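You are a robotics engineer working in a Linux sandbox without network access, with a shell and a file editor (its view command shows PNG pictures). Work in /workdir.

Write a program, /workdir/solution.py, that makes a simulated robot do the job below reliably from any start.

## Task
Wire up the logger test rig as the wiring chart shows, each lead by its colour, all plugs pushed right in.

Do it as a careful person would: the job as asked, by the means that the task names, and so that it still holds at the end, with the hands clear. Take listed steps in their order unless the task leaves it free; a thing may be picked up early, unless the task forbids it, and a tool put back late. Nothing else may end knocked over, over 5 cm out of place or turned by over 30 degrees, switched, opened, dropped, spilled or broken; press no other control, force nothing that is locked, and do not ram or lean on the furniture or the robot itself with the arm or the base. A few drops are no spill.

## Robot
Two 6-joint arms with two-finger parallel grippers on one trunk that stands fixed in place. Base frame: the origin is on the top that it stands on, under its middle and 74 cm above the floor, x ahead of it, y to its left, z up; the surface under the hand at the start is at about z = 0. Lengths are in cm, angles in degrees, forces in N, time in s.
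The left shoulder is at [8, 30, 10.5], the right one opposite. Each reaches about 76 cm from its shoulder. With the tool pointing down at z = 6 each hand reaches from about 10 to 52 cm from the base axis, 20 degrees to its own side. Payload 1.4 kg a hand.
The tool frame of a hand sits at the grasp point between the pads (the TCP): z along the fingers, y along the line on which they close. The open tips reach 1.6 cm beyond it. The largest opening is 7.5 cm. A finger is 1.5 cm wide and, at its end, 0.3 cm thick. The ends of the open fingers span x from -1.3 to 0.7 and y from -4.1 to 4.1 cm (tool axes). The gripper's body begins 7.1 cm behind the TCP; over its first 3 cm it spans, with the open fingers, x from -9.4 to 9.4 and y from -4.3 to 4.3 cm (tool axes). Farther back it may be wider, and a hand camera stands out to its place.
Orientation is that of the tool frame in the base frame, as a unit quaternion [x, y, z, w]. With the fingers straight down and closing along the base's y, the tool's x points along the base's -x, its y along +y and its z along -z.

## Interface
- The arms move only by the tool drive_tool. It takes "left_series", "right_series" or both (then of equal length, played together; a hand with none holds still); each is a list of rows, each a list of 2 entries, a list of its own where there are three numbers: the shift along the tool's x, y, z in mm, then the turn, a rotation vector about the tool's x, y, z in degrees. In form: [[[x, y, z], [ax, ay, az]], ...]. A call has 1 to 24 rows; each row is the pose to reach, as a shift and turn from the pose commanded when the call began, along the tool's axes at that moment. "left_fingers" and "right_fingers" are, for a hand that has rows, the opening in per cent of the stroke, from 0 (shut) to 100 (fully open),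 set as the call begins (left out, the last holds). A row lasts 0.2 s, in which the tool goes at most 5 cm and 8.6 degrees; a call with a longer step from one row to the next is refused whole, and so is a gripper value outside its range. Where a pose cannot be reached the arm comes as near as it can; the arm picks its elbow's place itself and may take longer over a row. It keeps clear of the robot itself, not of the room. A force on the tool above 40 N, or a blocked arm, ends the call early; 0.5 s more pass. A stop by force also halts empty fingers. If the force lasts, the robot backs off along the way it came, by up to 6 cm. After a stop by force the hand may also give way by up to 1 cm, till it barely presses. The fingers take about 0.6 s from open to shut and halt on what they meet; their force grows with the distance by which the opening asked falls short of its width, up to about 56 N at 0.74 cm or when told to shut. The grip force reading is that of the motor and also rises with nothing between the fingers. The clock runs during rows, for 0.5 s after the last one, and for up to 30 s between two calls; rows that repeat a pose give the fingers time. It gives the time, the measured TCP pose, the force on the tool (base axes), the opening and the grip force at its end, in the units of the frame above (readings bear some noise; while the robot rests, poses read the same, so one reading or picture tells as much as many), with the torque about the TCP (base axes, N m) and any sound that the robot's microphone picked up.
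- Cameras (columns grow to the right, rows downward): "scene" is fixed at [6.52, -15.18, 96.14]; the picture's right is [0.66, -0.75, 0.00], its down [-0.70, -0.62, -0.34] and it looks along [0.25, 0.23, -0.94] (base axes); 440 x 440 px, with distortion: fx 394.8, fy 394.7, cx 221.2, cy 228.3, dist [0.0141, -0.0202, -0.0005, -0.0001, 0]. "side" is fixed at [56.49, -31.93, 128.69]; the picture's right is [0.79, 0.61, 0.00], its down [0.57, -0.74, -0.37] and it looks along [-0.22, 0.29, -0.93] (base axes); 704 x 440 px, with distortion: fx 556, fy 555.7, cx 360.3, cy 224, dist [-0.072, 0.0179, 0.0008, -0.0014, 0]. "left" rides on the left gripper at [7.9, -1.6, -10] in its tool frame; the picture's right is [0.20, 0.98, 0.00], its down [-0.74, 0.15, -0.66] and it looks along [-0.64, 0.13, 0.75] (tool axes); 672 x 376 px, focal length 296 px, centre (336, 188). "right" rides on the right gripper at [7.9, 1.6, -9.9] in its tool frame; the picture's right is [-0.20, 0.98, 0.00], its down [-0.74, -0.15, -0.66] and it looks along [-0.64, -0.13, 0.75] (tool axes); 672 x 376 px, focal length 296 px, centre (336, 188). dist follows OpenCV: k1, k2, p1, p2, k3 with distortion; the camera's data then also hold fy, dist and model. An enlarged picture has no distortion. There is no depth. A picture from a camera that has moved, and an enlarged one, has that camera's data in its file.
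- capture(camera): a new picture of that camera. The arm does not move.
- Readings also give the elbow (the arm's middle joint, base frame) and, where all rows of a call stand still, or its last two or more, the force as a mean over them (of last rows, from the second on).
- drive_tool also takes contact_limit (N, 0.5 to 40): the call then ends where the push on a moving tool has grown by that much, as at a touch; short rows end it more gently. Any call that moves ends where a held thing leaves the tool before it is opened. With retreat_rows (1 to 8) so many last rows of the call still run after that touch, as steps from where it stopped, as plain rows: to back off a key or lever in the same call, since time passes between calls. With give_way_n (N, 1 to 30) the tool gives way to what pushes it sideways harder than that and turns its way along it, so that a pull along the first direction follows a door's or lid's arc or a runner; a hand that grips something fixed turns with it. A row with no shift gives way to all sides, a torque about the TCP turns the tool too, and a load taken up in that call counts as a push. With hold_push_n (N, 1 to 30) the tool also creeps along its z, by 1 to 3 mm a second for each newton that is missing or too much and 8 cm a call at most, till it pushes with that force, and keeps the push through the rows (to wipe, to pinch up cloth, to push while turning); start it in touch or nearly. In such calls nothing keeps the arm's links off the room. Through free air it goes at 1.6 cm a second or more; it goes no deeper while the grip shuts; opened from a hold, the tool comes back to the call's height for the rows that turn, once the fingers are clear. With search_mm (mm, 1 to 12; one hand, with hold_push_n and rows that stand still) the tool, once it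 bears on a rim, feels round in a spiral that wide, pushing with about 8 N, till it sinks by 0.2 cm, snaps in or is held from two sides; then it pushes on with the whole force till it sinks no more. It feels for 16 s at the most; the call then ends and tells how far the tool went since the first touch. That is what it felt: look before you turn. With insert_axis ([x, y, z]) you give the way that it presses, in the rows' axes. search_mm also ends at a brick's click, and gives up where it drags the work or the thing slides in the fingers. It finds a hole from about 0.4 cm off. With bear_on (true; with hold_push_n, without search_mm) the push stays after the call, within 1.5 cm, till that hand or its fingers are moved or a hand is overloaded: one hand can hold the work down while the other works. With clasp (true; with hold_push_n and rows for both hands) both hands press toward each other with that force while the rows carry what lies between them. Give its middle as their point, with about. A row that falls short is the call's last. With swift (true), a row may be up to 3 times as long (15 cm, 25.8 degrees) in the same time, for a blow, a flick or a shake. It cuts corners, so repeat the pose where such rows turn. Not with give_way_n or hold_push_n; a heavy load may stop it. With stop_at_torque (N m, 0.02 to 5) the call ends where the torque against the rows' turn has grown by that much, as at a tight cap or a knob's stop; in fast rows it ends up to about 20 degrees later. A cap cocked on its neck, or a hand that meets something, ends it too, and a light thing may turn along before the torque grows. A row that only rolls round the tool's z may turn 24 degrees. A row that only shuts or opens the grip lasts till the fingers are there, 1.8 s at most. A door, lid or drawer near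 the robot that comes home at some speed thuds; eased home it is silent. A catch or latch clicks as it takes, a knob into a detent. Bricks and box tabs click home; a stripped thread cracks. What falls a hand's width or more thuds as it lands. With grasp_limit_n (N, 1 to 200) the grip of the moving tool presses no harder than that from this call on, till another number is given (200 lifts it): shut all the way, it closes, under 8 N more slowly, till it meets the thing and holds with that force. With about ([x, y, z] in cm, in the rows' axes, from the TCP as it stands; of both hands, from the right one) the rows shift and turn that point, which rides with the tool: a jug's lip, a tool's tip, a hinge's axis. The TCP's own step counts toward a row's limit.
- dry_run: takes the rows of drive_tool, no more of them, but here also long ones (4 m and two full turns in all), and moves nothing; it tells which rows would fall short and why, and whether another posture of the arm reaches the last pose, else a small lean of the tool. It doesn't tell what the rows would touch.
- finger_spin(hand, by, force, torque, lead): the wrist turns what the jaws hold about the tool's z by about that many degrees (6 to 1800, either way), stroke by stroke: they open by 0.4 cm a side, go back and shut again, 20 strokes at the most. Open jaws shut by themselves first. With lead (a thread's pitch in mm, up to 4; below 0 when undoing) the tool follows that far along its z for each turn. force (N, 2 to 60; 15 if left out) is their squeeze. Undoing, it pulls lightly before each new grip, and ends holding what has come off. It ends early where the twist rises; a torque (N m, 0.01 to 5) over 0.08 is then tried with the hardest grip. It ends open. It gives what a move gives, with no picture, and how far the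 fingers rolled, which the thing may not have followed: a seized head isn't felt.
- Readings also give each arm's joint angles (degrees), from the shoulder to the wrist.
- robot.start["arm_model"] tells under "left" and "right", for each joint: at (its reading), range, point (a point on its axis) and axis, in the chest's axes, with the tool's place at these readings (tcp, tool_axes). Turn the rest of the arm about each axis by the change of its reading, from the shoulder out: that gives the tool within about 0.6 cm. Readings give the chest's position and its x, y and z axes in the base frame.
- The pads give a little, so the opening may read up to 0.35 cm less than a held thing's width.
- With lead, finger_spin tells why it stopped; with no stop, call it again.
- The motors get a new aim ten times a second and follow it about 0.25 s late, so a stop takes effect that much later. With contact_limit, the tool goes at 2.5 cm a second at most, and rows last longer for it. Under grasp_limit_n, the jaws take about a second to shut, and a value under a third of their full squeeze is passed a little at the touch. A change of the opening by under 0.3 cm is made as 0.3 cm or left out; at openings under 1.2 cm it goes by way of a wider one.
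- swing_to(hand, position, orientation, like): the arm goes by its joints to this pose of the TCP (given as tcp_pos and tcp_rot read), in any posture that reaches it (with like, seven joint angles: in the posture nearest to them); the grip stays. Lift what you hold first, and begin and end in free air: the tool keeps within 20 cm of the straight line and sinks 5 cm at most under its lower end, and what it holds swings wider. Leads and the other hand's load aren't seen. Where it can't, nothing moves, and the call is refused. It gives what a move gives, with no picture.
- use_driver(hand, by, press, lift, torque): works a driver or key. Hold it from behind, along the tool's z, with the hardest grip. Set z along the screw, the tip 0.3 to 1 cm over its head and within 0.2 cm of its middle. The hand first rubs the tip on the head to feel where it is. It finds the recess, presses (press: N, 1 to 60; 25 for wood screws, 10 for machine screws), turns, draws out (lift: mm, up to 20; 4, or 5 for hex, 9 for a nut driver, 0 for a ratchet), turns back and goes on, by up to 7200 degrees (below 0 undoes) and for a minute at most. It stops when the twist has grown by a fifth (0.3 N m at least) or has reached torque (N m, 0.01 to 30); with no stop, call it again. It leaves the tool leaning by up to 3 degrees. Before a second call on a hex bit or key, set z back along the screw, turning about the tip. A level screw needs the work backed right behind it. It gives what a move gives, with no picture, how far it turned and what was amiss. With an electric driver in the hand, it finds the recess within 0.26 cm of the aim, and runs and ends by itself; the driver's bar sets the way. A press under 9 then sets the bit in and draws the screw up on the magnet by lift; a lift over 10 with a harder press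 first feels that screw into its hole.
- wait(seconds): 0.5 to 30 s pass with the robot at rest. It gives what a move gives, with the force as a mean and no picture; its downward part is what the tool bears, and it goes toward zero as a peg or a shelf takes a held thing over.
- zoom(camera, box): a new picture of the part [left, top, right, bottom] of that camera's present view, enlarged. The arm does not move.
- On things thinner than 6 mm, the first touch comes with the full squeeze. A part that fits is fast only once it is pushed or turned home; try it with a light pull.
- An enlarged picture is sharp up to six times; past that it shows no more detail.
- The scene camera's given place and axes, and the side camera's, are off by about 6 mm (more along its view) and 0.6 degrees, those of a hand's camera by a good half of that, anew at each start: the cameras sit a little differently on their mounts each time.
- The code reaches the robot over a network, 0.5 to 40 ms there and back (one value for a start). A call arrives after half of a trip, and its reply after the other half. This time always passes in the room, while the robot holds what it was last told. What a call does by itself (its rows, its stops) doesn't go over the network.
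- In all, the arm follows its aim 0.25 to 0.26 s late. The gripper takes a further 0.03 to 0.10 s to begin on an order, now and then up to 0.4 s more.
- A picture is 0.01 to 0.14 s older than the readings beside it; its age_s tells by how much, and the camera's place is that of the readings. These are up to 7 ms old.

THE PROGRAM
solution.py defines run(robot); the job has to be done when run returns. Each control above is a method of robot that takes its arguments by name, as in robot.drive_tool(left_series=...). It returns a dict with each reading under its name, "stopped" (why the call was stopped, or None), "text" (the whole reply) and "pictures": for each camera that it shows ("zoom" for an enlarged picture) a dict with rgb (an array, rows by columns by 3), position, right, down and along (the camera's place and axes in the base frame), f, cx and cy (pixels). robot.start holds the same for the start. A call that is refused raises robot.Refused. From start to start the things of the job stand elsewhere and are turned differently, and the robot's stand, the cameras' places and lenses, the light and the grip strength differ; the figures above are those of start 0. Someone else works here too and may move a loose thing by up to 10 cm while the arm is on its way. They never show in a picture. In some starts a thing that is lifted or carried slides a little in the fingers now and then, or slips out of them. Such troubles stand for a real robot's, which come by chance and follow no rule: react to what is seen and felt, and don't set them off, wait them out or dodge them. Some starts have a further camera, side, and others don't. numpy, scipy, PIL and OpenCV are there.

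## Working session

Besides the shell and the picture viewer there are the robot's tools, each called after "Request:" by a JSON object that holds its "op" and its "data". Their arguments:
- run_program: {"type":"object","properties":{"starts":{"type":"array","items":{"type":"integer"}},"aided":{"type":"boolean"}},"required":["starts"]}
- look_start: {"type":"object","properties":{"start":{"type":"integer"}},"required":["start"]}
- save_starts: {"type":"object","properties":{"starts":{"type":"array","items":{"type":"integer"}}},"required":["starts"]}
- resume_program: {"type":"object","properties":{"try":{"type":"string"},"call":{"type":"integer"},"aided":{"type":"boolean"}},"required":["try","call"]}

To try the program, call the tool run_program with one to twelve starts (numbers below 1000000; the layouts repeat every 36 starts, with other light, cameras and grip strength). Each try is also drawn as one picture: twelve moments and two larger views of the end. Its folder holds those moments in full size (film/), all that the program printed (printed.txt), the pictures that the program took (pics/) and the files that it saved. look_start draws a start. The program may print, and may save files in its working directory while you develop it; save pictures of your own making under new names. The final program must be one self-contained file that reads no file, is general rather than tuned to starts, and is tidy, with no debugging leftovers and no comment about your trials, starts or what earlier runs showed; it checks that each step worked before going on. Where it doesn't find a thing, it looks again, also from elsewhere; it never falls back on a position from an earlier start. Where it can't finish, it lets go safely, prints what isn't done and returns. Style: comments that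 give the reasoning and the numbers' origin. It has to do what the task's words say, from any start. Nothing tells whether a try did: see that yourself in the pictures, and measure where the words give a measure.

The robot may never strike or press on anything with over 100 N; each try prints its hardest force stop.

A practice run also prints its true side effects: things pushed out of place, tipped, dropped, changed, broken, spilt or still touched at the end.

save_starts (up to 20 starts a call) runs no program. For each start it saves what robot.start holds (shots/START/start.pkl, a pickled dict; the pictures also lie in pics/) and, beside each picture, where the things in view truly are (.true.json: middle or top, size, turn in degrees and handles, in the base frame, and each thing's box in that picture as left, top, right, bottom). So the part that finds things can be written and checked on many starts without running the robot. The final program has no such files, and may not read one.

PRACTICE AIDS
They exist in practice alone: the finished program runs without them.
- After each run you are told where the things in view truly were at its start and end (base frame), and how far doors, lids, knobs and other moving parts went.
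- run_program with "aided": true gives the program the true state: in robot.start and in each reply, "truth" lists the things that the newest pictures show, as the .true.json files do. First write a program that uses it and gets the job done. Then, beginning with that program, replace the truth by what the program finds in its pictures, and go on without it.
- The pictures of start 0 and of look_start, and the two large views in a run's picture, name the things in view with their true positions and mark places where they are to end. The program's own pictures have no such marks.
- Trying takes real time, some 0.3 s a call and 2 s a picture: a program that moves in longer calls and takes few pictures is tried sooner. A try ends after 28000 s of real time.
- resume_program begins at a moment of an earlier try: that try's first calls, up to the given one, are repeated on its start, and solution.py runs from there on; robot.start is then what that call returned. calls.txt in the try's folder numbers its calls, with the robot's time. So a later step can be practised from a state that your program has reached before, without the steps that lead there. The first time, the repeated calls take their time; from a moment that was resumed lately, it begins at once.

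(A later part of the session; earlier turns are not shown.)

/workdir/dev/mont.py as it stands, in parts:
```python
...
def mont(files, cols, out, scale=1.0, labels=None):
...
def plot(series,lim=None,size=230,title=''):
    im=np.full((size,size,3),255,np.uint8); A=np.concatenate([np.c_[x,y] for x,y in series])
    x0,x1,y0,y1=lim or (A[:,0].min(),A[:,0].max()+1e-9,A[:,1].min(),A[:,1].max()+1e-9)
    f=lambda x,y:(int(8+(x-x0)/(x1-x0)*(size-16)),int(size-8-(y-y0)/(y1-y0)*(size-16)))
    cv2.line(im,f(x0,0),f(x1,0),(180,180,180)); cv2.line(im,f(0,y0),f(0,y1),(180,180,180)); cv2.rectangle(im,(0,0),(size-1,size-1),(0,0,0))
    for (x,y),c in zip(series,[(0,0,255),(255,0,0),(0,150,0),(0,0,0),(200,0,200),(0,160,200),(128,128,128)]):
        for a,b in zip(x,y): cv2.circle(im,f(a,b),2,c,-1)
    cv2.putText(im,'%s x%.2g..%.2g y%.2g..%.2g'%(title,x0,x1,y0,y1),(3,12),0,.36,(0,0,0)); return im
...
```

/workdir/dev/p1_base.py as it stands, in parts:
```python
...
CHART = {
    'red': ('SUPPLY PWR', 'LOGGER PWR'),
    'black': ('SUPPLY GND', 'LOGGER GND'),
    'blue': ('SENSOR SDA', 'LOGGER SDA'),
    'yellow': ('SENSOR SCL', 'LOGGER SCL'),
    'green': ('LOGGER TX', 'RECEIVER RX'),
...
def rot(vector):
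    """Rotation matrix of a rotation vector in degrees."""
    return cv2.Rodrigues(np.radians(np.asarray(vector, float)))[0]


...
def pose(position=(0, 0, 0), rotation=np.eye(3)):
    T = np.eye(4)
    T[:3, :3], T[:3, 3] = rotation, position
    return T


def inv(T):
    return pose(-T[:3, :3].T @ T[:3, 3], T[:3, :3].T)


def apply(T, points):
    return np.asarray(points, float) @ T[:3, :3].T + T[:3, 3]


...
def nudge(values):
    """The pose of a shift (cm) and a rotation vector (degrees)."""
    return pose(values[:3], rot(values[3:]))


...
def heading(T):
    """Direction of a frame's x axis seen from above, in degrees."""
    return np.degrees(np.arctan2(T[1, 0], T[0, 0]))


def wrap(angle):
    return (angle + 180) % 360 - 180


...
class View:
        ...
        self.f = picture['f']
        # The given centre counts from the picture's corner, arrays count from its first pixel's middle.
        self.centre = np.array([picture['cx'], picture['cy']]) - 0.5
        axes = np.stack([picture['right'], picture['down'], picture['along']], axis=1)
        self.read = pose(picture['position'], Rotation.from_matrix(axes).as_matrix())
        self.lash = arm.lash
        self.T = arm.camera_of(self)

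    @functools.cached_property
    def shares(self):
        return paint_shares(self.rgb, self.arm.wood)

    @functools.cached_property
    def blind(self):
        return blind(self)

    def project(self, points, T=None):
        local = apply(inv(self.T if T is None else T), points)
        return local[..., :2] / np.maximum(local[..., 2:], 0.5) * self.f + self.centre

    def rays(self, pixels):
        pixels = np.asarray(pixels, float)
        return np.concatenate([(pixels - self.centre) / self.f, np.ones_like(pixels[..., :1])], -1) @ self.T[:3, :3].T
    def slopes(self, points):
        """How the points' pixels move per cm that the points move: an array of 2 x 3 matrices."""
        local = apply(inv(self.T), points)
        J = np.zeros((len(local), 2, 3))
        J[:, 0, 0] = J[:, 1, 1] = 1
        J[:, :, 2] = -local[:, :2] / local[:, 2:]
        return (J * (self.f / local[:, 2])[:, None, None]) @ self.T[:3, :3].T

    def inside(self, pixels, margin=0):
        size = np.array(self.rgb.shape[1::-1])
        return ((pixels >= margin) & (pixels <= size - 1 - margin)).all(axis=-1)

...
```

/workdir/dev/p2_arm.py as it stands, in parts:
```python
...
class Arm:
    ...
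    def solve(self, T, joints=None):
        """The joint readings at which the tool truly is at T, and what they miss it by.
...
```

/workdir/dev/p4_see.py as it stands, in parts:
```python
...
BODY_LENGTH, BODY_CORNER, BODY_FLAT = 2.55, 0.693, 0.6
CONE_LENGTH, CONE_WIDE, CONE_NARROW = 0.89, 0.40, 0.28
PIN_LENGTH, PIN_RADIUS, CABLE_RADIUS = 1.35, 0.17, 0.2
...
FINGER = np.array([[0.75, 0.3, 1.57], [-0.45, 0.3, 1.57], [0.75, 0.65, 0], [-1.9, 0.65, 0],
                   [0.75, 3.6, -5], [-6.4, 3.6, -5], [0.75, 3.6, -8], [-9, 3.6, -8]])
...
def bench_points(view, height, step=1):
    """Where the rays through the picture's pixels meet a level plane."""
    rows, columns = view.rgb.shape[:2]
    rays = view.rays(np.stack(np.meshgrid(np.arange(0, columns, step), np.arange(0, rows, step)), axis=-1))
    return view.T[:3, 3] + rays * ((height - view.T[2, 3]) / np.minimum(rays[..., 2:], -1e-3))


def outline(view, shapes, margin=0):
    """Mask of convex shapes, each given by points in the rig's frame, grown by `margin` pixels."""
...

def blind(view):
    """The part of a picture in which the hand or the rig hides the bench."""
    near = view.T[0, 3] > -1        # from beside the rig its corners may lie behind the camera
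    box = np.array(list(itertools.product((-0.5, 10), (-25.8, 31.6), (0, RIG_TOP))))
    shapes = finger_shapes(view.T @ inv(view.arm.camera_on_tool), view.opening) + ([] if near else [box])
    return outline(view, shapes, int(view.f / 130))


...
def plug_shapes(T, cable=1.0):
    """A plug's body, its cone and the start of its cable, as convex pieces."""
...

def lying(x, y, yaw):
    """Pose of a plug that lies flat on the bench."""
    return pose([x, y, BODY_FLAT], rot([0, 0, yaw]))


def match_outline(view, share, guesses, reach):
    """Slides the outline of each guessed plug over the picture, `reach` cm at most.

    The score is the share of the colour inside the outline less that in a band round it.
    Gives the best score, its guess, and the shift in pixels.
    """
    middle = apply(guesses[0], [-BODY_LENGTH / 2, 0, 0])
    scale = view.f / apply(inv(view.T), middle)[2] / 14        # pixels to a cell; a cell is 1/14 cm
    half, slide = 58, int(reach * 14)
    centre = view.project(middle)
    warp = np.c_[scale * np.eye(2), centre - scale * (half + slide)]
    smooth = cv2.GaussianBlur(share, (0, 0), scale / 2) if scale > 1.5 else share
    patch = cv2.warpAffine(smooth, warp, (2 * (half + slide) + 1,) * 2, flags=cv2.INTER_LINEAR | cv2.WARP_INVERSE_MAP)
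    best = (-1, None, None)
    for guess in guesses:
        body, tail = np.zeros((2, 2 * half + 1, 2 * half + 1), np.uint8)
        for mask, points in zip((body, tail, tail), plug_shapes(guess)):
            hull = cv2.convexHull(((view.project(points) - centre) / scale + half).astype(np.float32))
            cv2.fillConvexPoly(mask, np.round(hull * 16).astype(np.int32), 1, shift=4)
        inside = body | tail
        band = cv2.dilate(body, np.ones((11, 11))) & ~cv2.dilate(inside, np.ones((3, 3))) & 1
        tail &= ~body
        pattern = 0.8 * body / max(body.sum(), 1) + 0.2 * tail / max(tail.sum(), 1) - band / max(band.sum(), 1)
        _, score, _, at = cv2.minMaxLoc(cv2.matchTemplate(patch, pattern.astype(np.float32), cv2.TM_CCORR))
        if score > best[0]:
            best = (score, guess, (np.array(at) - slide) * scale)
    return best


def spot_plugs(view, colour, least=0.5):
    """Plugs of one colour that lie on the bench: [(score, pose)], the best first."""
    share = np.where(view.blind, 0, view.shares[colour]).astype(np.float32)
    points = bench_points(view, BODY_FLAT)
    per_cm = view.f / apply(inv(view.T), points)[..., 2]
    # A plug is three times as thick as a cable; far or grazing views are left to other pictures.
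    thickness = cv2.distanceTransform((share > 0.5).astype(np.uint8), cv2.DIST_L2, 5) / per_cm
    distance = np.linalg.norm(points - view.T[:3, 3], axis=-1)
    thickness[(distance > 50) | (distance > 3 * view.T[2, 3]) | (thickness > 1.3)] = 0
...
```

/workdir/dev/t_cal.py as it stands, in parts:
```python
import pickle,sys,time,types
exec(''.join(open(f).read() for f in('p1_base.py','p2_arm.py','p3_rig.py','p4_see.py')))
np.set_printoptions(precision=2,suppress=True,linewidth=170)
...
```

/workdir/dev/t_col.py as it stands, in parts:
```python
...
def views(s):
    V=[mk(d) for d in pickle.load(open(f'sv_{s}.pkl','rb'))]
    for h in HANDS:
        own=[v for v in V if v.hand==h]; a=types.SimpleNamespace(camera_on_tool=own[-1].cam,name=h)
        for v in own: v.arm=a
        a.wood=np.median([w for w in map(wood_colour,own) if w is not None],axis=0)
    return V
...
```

View /workdir/dev/v/a.png

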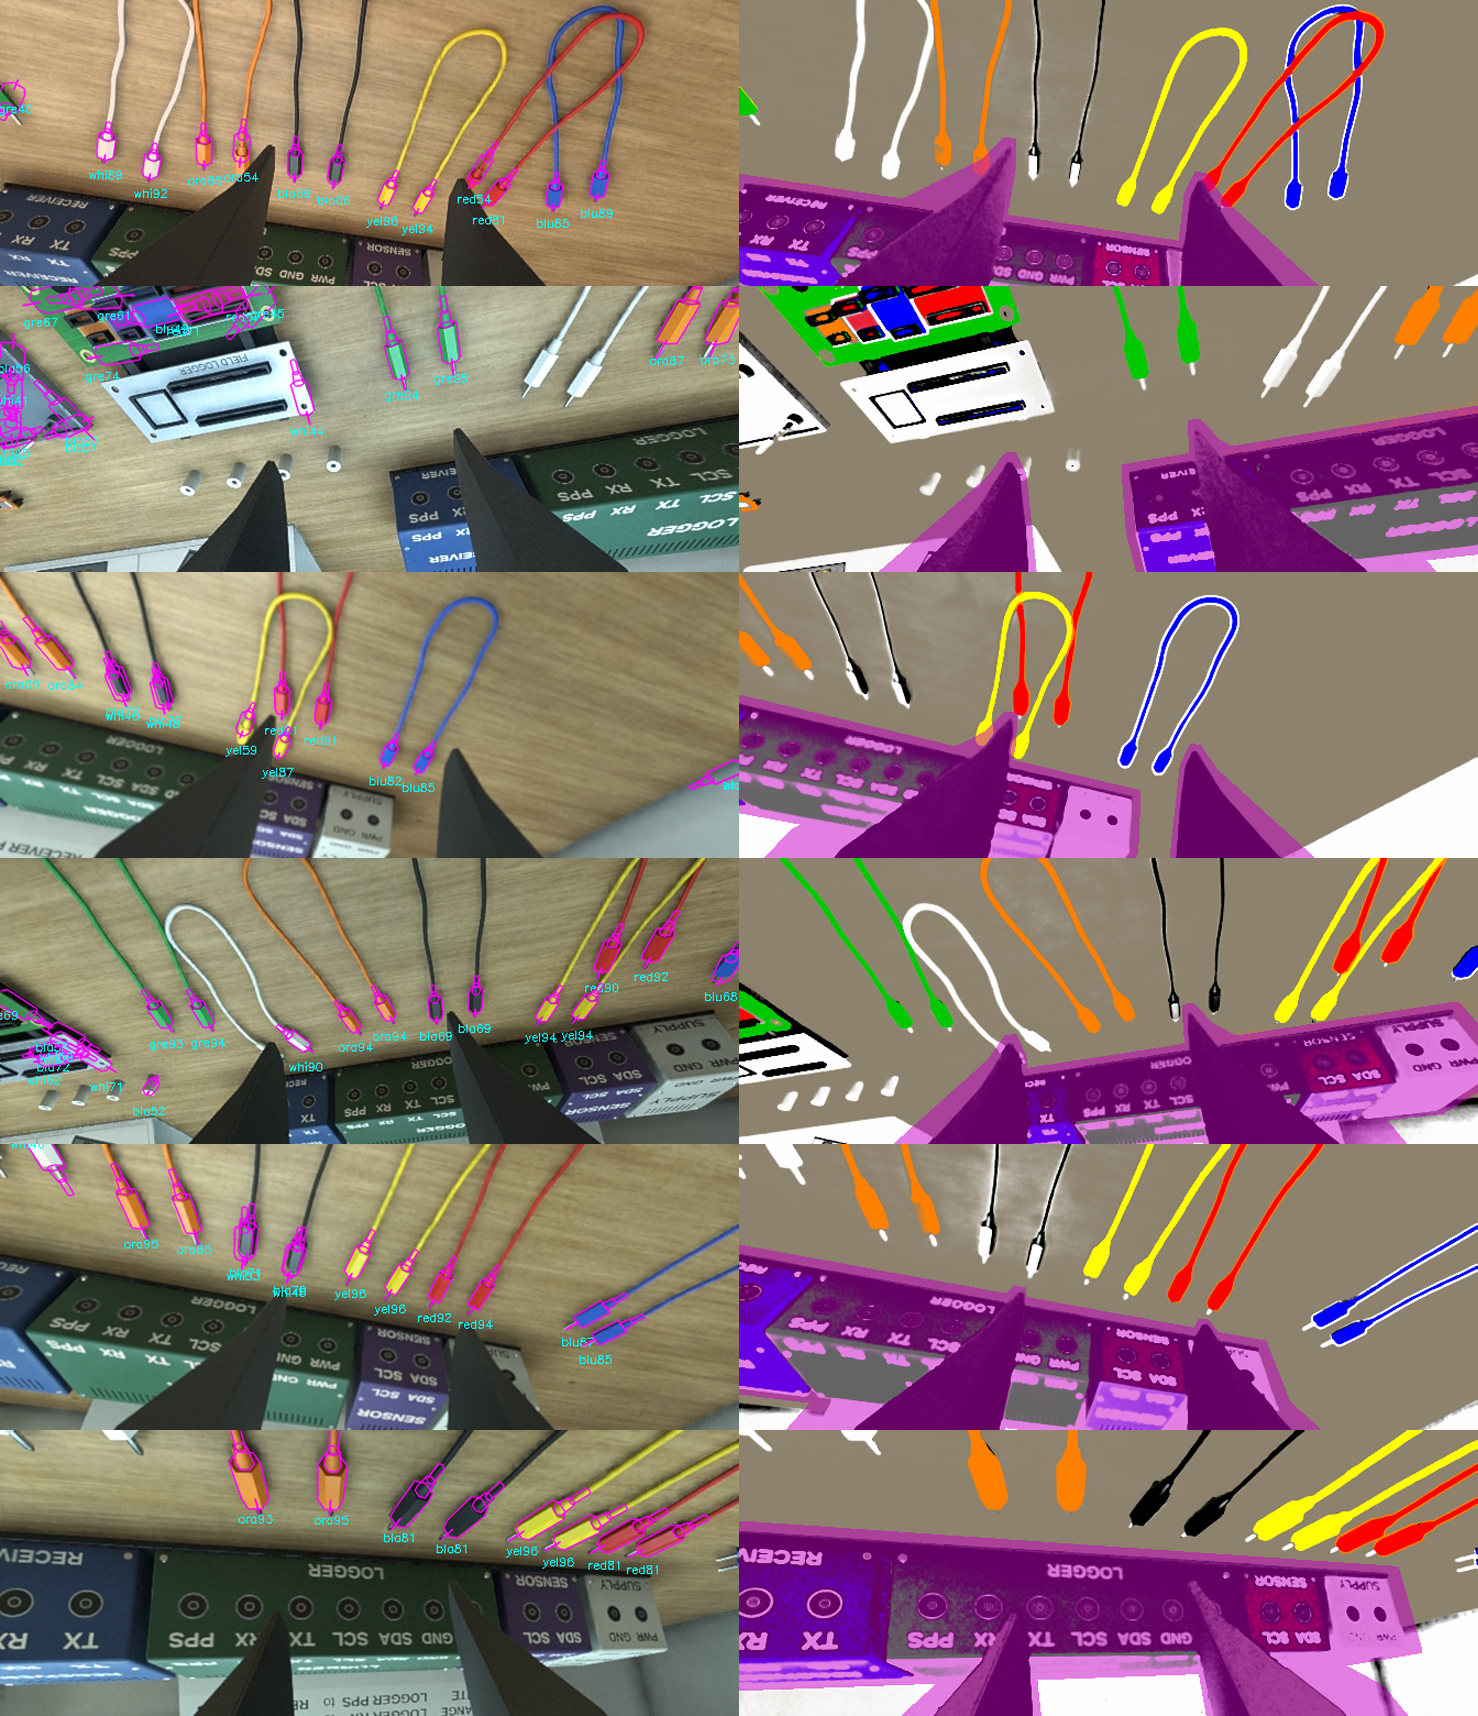

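```bash
cd /workdir/dev; python - <<'E'
s=open('p4_see.py').read()
a=s.index("def spot_plugs"); 
s=s[:a]+'''def thickness_of(mask):
    return cv2.distanceTransform(mask.astype(np.uint8), cv2.DIST_L2, 5)


def spot_plugs(view, colours, least=0.55):
    """Plugs of these colours that lie on the bench: [(score, colour, pose)], the best first."""
    points = bench_points(view, BODY_FLAT)
    per_cm = view.f / apply(inv(view.T), points)[..., 2]
    distance = np.linalg.norm(points - view.T[:3, 3], axis=-1)
    # Left out: far or grazing parts of the view, and whatever is over 4 cm wide, like circuit boards.
    bulky = thickness_of((view.shares['wood'] < 0.5) & ~view.blind) > 2 * per_cm
    usable = (distance < min(50, 3 * view.T[2, 3])) & (thickness_of(~bulky) > 2.5 * per_cm)
    if {'black', 'white'} & set(colours):
        rivals = sorted({*colours, 'black', 'white'})       # a black plug gleams, so these two compete
    else:
        rivals = colours
    found = []
    for colour in rivals:
        share = np.where(view.blind, 0, view.shares[colour]).astype(np.float32)
        thickness = usable * thickness_of(share > 0.5) / per_cm     # a plug is thrice as thick as a cable
        for _ in range(8):
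            at = np.unravel_index(thickness.argmax(), thickness.shape)
            if thickness[at] < 0.3:
                break
            seed, yaws = points[at], np.arange(-180, 180, 15)
            for reach in (1.2, 0.4):
                thickness[(np.abs(points[..., 0] - seed[0]) < 1) & (np.abs(points[..., 1] - seed[1]) < 1)] = 0
                score, guess, shift = match_outline(view, share, [lying(seed, yaw) for yaw in yaws], reach)
                ray = view.rays(view.project(seed) + shift)
                seed = view.T[:3, 3] + ray * (BODY_FLAT - view.T[2, 3]) / ray[2]
                yaws = heading(guess) + np.arange(-9, 10, 3)
                if score < least - 0.15:
                    break
            if score > least:
                found.append((score, colour, lying(seed, heading(guess))))
    found.sort(key=lambda item: -item[0])
    return [item for k, item in enumerate(found)
            if item[1] in colours and all(apart(item[2], other[2]) > 1.1 for other in found[:k])]


def plug_edges(camera):
    """Points on a plug's edges that face a camera (given in the plug's frame), and the edges' directions."""
    angles = np.radians(np.arange(7) * 60)
    front = np.c_[np.zeros(7), np.cos(angles), np.sin(angles)] * BODY_CORNER
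    rear = front - [BODY_LENGTH, 0, 0]
    normals = (front[:-1] + front[1:]) / 2
    facing = ((camera - normals) * normals).sum(axis=1) > 0.4
    edges = []
    for k in range(6):
        if facing[k] or facing[k - 1]:
            edges.append((front[k], rear[k], 10))
        if facing[k] or camera[0] > 0:
            edges.append((front[k], front[k + 1], 5))
        if facing[k] or camera[0] < -BODY_LENGTH:
            edges.append((rear[k], rear[k + 1], 5))
    across = np.cross([1, 0, 0], camera)
    across /= np.linalg.norm(across)
    for side in (across, -across):
        edges.append((side * CONE_WIDE - [BODY_LENGTH, 0, 0], side * CONE_NARROW - [BODY_LENGTH + CONE_LENGTH, 0, 0], 5))
        edges.append((side * PIN_RADIUS + [0.3, 0, 0], side * PIN_RADIUS + [PIN_LENGTH - PIN_RADIUS, 0, 0], 4))
    points = np.vstack([a + np.outer((np.arange(n) + 1) / (n + 1), b - a) for a, b, n in edges])
    directions = np.vstack([np.tile((b - a) / np.linalg.norm(b - a), (n, 1)) for a, b, n in edges])
    # The plug hides a point if the ray from it to the camera passes through cable, cone or body.
    rays = (camera - points) / np.linalg.norm(camera - points, axis=1, keepdims=True)
    way = points[:, None] + rays[:, None] * np.arange(0.15, 3, 0.1)[:, None]
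    radius = np.interp(-way[..., 0] - BODY_LENGTH, [-BODY_LENGTH, 0, 0.01, CONE_LENGTH, CONE_LENGTH + 0.01],
                       [0.58, 0.58, CONE_WIDE - 0.04, CONE_NARROW - 0.04, CABLE_RADIUS], left=0)
    seen = (np.hypot(way[..., 1], way[..., 2]) > radius).all(axis=1)
    return points[seen], directions[seen]


def edge_profiles(view, points, directions, reach):
    """How sharply the picture changes across each expected edge, up to `reach` pixels to either side.

    Gives the offsets in pixels, the sharpness at each, and the edges' normals in the picture.
    """
    pixels = view.project(points)
    along = view.project(points + 0.01 * directions) - pixels
    along /= np.linalg.norm(along, axis=1, keepdims=True) + 1e-9
    normals = along @ [[0, 1], [-1, 0]]
    offsets = np.arange(-reach - 0.5, reach + 1, 0.5)
    grid = (pixels[:, None, None] + offsets[:, None, None] * normals[:, None, None]
            + np.linspace(-1, 1, 5)[:, None] * view.f / 400 * along[:, None, None]).astype(np.float32)
    lines = cv2.remap(view.tones, grid.reshape(len(points), -1, 2), None, cv2.INTER_LINEAR,
                      borderMode=cv2.BORDER_REPLICATE).reshape(*grid.shape[:3], 3).mean(axis=2)
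    return offsets[1:-1], np.linalg.norm(lines[:, 2:] - lines[:, :-2], axis=-1), normals


def pull_of_edges(offsets, sharpness, expected, spread):
    """Where each edge lies, taken as the sharpness near where it is expected, and how sure that is."""
    peaks = np.maximum(sharpness - ndimage.uniform_filter1d(sharpness, 15, axis=1), 0)
    peaks = np.minimum(peaks.max(axis=1, keepdims=True), 0.25) * peaks / (peaks.max(axis=1, keepdims=True) + 1e-6)
    weights = np.sqrt(peaks + 1e-9) * (peaks > 0.02) * np.exp(-0.5 * ((offsets - expected[:, None]) / spread) ** 2)
    total = weights.sum(axis=1) + 1e-9
    return weights @ offsets / total, total / (total + 0.3)


def fit_plug(view, guess, spread, start=0.15):
    """Draws a plug's model onto the edges in a picture.

    `spread` is the doubt in the guess, as shifts (cm) and turns (degrees) about the plug's middle;
    edges pull from `start` cm off at first. Gives the pose, and the share of edges that were found.
    """
    middle = pose([-BODY_LENGTH / 2, 0, 0])
    per_cm = view.f / np.linalg.norm(guess[:3, 3] - view.T[:3, 3])
    prior, change = np.diag(np.asarray(spread, float) ** -2), np.zeros(6)
    plug, sure = guess, np.zeros(1)
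    for width in np.geomspace(max(start * per_cm, 1.5), 1.2, 5):
        points, directions = plug_edges(apply(inv(plug), view.T[:3, 3]))
        points, directions = apply(plug, points), directions @ plug[:3, :3].T
        pixels = view.project(points)
        seen = view.inside(pixels, 3)
        seen[seen] = ~view.fingers[pixels[seen, 1].astype(int), pixels[seen, 0].astype(int)] | view.before_fingers(points[seen])
        if seen.sum() < 20:
            return guess, 0.0
        points, directions = points[seen], directions[seen]
        offsets, sharpness, normals = edge_profiles(view, points, directions, 3 * width + 4)
        axes = guess[:3, :3].T
        motions = np.concatenate([np.broadcast_to(axes, (len(points), 3, 3)),
                                  np.radians(np.cross(axes, points[:, None] - middle_of(plug)))], axis=1)
        J = np.einsum('np,npk,njk->nj', normals, view.slopes(points), motions)
        step = np.zeros(6)
        for _ in range(6):
            found, sure = pull_of_edges(offsets, sharpness, J @ step, width)
            weighted = J.T * sure / width ** 2
            step = np.linalg.solve(weighted @ J + prior, weighted @ found - prior @ change)
        change = change + step
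        plug = guess @ middle @ nudge(change) @ inv(middle)
    return plug, float(np.mean(sure > 0.4))
'''
s=s.replace('''def lying(x, y, yaw):
    """Pose of a plug that lies flat on the bench."""
    return pose([x, y, BODY_FLAT], rot([0, 0, yaw]))
''','''def lying(middle, yaw):
    """Pose of a plug that lies flat on the bench."""
    return pose([middle[0], middle[1], BODY_FLAT], rot([0, 0, yaw])) @ pose([BODY_LENGTH / 2, 0, 0])


def middle_of(plug):
    return apply(plug, [-BODY_LENGTH / 2, 0, 0])


def apart(plug, other):
    return np.linalg.norm(middle_of(plug) - middle_of(other))
''')
s=s.replace("""    middle = apply(guesses[0], [-BODY_LENGTH / 2, 0, 0])
    scale = view.f / apply(inv(view.T), middle)[2] / 14        # pixels to a cell; a cell is 1/14 cm
    half, slide = 58, int(reach * 14)""","""    middle = middle_of(guesses[0])
    scale = view.f / apply(inv(view.T), middle)[2] / 12        # pixels to a cell; a cell is 1/12 cm
    half, slide = 42, int(reach * 12)""").replace("np.ones((11, 11))","np.ones((9, 9))")
s=s.replace("""        seen[seen] = ~view.fingers[pixels[seen, 1].astype(int), pixels[seen, 0].astype(int)] | view.before_fingers(points[seen])
""","").replace("seen = view.inside(pixels, 3)","seen = view.inside(view.project(points), 3) & ~behind_fingers(view, points)").replace("        pixels = view.project(points)\n        seen","        seen")
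s=s.replace('''def blind(view):''','''def behind_fingers(view, points):
    """Whether a finger is in the way from the camera to each point."""
    camera = view.arm.camera_on_tool
    local = apply(camera @ inv(view.T), points)
    rays = camera[:3, 3] - local
    x, y, z = (local[:, None] + rays[:, None] * np.arange(0.005, 0.6, 0.005)[:, None]).transpose(2, 0, 1)
    _, thickness, depth = FINGER[-1::-2].T
    within = (z < FINGER[0, 2]) & (x < FINGER[0, 0]) & (x > np.interp(z, depth, FINGER[-1::-2, 0]))
    beside = np.abs(y) - view.opening / 2
    return (within & (beside > 0) & (beside < np.interp(z, depth, thickness))).any(axis=1)


def blind(view):''')
open('p4_see.py','w').write(s)
s=open('p1_base.py').read()
s=s.replace('''    @functools.cached_property
    def blind''','''    @functools.cached_property
    def tones(self):
        """The square root evens out the edges of dark and of bright things."""
        return cv2.GaussianBlur(np.sqrt(self.rgb.astype(np.float32)), (0, 0), 0.8)

    @functools.cached_property
    def blind''')
open('p1_base.py','w').write(s)
E
cat > t_sp.py <<'E'
from t_col import *
for s in (4,13,17,20,26,29,33,34):
    V=views(s); F={c:[] for c in CHART}; t=time.time()
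    for k,v in enumerate(V):
        for sc,c,T in spot_plugs(v,list(CHART)):
            T2,q=fit_plug(v,T,[.3,.3,.03,3,1,6]); F[c].append((sc,k,T,T2,q))
    o=[];E1=[];E2=[]
    for c,f in F.items():
        f.sort(key=lambda x:-x[0]); G=[]
        for x in f:
            g=next((g for g in G if apart(g[0][2],x[2])<1.2),None)
            g.append(x) if g else G.append([x])
        o.append(c[:3]+' '+','.join('%d/%d'%(g[0][0]*100,len(g))+('@%d,%d'%tuple(g[0][2][:2,3]) if i>1 else '') for i,g in enumerate(G)))
        for g in G[:2]:
            if len(g)>2:
                for E,j in((E1,2),(E2,3)):
                    A=np.array([np.r_[middle_of(x[j])[:2],heading(x[j])] for x in g]); E+=list(np.abs(A-np.median(A,0)))
    print(s,' '.join(o),'%.0fs'%(time.time()-t)); print('    ',np.percentile(E1,[70,95],axis=0).ravel(),np.percentile(E2,[70,95],axis=0).ravel())
E
python t_sp.py
```

```text
4 red 97/3,93/3 bla 84/7,82/7,63/1@-27,-38,59/1@-9,-40,56/1@-11,-59 blu 93/4,90/4,63/1@-15,22,57/1@-12,26 yel 98/8,96/8,74/2@-7,13,56/1@-7,9 gre 96/5,95/5,76/3@-20,-40,74/1@-17,-53,61/1@-21,-53 ora 97/8,96/9,74/1@-6,-14,62/1@-10,-8 whi 89/5,88/4,72/3@-3,-46,70/2@-8,-41,67/2@-1,-56,66/2@-2,-41,65/2@-14,-54,64/1@-2,-50,59/1@-11,-16 16s
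     [0.08 0.07 3.   0.28 0.21 4.57] [0.03 0.04 0.86 0.09 0.11 1.67]
13 red 94/6,92/7 bla 85/8,85/8,74/1@-9,-32,72/1@-22,-36,69/1@-23,-43,67/1@-22,-32,67/1@-9,-37,57/2@-12,-51,57/1@-11,7,56/1@-4,-36,55/1@6,-40 blu 89/4,89/5,60/1@-1,35 yel 97/10,97/9,69/2@-11,12,58/1@-11,16 gre 96/6,96/6,75/2@-17,-45,71/1@-17,-32,68/3@-21,-45,62/1@-14,-19,62/1@-17,-46,60/1@-20,-38 ora 96/5,96/7,64/2@-13,-1 whi 92/10,91/9,70/1@-8,-35,68/1@-14,-46,67/1@5,-40,67/2@-8,-33,66/2@-3,-44,64/1@15,-40,61/1@4,-52,61/2@-2,-39,60/1@-2,-40,57/1@-1,-35 19s
     [  0.07   0.05   3.     0.63   0.11 162.3 ] [  0.02   0.04   0.96   0.35   0.11 175.72]
17 red 96/6,96/6,61/1@-11,24 bla 81/8,79/8,72/1@-9,-31,71/1@-2,-38,69/1@-21,-31,68/1@-22,-42,65/1@-23,32,63/2@-12,5,60/1@-30,33,59/1@-3,-29,59/1@-17,-31,58/1@-19,-49 blu 85/2,81/2 yel 98/10,97/9,63/1@-8,17 gre 95/6,95/5,73/2@-16,-44,68/3@-17,-31,66/1@-20,-39,65/2@-17,-45,64/2@-21,-44,62/1@-16,-44 ora 96/8,96/8 whi 94/10,92/8,74/2@-2,-42,71/3@-1,-37,71/1@-1,-39,70/1@-7,-34,68/1@-8,-32,64/1@10,-38,62/1@-13,-45,62/2@-2,-32,61/1@-11,-50,59/1@-7,-14 19s
     [  0.07   0.05   2.55   0.2    0.18 175.35] [  0.03   0.03   1.33   0.07   0.06 176.86]
20 red 95/6,94/7,63/1@-13,15 bla 81/12,77/10,74/2@-9,-37,65/2@-11,3,64/1@-3,-35,64/1@-11,0,55/2@-11,-59,55/1@-15,-55 blu 90/7,89/7 yel 98/10,98/9,73/2@-7,16,71/4@-8,12 gre 95/6,95/7,74/1@-16,-49,69/1@-19,-37,64/1@-15,-21,63/1@-21,-50,62/1@-17,-51,56/1@-16,-36 ora 96/10,96/10 whi 90/9,90/10,76/3@-1,-38,75/2@-2,-43,74/2@-2,-48,71/2@-8,-38,68/1@-1,-40,68/2@-2,-52,62/1@-1,-36,62/1@-13,-51,61/2@-7,-19,60/1@-2,-42,59/1@-11,-56 21s
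     [  0.08   0.05   3.     0.43   0.15 177.  ] [  0.03   0.04   1.39   0.13   0.13 180.58]
26 red 96/7,92/6 bla 84/7,83/7,80/1@-29,51,75/1@-27,42,74/1@-18,-30,72/1@-27,45,70/1@-21,-31,67/1@-27,-30,65/1@-8,-32,57/1@-26,-26,57/1@-10,-50 blu 85/3,83/4 yel 96/7,96/7,69/2@-11,18 gre 95/7,95/6,74/1@-15,-44,72/2@-15,-32,68/1@-19,-34,65/3@-14,-45,63/2@-20,-45,58/1@-14,-34,55/1@-20,-32 ora 96/8,95/8 whi 90/4,89/7,69/1@-6,-35,68/1@-7,-32,67/1@0,-43,67/3@0,-37,64/1@11,-38,57/1@13,-38,57/1@0,-34 17s
     [0.09 0.06 1.5  0.23 0.17 6.  ] [0.03 0.03 1.16 0.07 0.1  3.41]
29 red 95/10,94/9 bla 85/14,84/10,72/1@-19,-33,69/1@-19,-44,59/1@-7,-33 blu 93/7,91/6 yel 98/11,97/10,73/5@-6,15,59/2@-9,12 gre 96/6,95/7,79/1@-14,-46,75/3@-15,-33,61/1@-18,-47 ora 97/10,96/10,66/1@-9,-6 whi 90/7,87/5,71/1@0,-49,70/2@0,-34,66/1@0,-43,64/2@-6,-34,62/1@0,-38,61/1@-8,-52,60/2@-11,-11,60/1@-10,-48 23s
     [ 0.09  0.06  3.    0.31  0.18 17.62] [0.02 0.03 1.11 0.09 0.08 6.26]
33 red 96/6,95/6 bla 85/6,84/7,76/1@-9,-33,72/1@-30,33,67/1@-22,-44,67/1@-22,-36,64/1@-22,-32,64/1@-30,29,63/1@-3,-36,57/2@-12,-52 blu 90/5,89/6,64/1@-4,29 yel 98/10,98/10,65/1@-8,15,63/1@-8,11 gre 96/6,95/5,75/1@-17,-45,73/1@-17,-33,69/2@-20,-46,63/2@-17,-46,61/1@-20,-39,60/1@-16,-46 ora 96/8,96/8,69/2@-11,-1,56/1@-12,-5 whi 90/5,88/5,72/1@-2,-44,71/1@-8,-36,68/2@-2,-40,67/2@-8,-34,67/1@-1,-41,65/1@-1,-36,61/2@-2,-34,61/1@-2,-49,60/1@-13,-31,58/1@5,-53 18s
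     [ 0.08  0.04  3.    0.26  0.11 78.  ] [ 0.03  0.03  0.81  0.07  0.06 78.39]
34 red 94/5,94/5,55/1@-15,23 bla 79/7,78/8,76/1@-9,-37,76/1@-9,-32,71/1@-22,-36,71/1@-22,-43,65/1@-21,-32,59/1@-18,-44,57/1@-17,-32,56/1@-11,-50,55/1@-8,6 blu 90/5,90/5 yel 98/10,97/9,59/1@-11,15,58/1@-11,19,56/1@-5,14 gre 97/4,94/6,75/2@-16,-44,74/1@-16,-32,67/2@-20,-46,66/2@-17,-45,60/1@-19,-40 ora 95/8,95/8,68/1@-12,1 whi 92/9,90/9,70/1@-7,-34,67/1@-8,-32,66/1@7,-38,65/1@-6,-14,63/1@-13,-46,62/1@-2,-43,59/3@-2,-38,58/1@-1,-39,57/1@-11,-51 18s
     [  0.1    0.08   3.     0.45   0.18 174.45] [  0.04   0.06   1.18   0.11   0.18 177.49]
```

```bash
cd /workdir/dev; cat > t_sp.py <<'E'
from t_col import *
from mont import plot
R=[]
for s in (4,13,17,20,26,29,33,34):
    V=views(s); F={c:[] for c in CHART}
    for k,v in enumerate(V):
        for sc,c,T in spot_plugs(v,list(CHART)):
            T2,q=fit_plug(v,T,[.3,.3,.03,3,1,6]); px=v.f/np.linalg.norm(T[:3,3]-v.T[:3,3])
            body=outline(v,plug_shapes(T2)[:1]); al=outline(v,plug_shapes(T2)); ring=outline(v,plug_shapes(T2),int(1.0*px))&~outline(v,plug_shapes(T2),int(.25*px))
            ext=apply(T2,[[x,y,0] for x in(-4.4,-1.2,1) for y in(-.9,.9)]); u=v.project(ext); ok=v.inside(u); ok[ok]=~v.blind[u[ok,1].astype(int),u[ok,0].astype(int)]
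            F[c].append((sc,k,T2,q,v.shares['wood'][ring&~v.blind].mean(),v.shares[c][body].mean(),ok.mean()))
    for c,f in F.items():
        f.sort(key=lambda x:-x[0]); G=[]
        for x in f:
            g=next((g for g in G if apart(g[0][2],x[2])<1.2),None)
            g.append(x) if g else G.append([x])
        for i,g in enumerate(G):
            for x in g: R.append((i<2 and apart(g[0][2],x[2])<.4 and abs(wrap(heading(g[0][2])-heading(x[2])))<10,c in('black','white'),x[0],*x[3:],s,x[1],*x[2][:2,3]))
pickle.dump(R,open('feat.pkl','wb'))
R=np.array(R,float); ims=[]
for bw in(0,1):
  for full in (1,0):
    A=R[(R[:,1]==bw)&((R[:,6]==1)==full)]; t=A[:,0]>0
    for j in(3,4,5): ims.append(plot([(A[~t,2],A[~t,j]),(A[t,2],A[t,j])],(.5,1,0,1),260,str((bw,full,j))))
mont(ims,6,'v/a.png')
E
python t_sp.py
```

```text
(no output)
```

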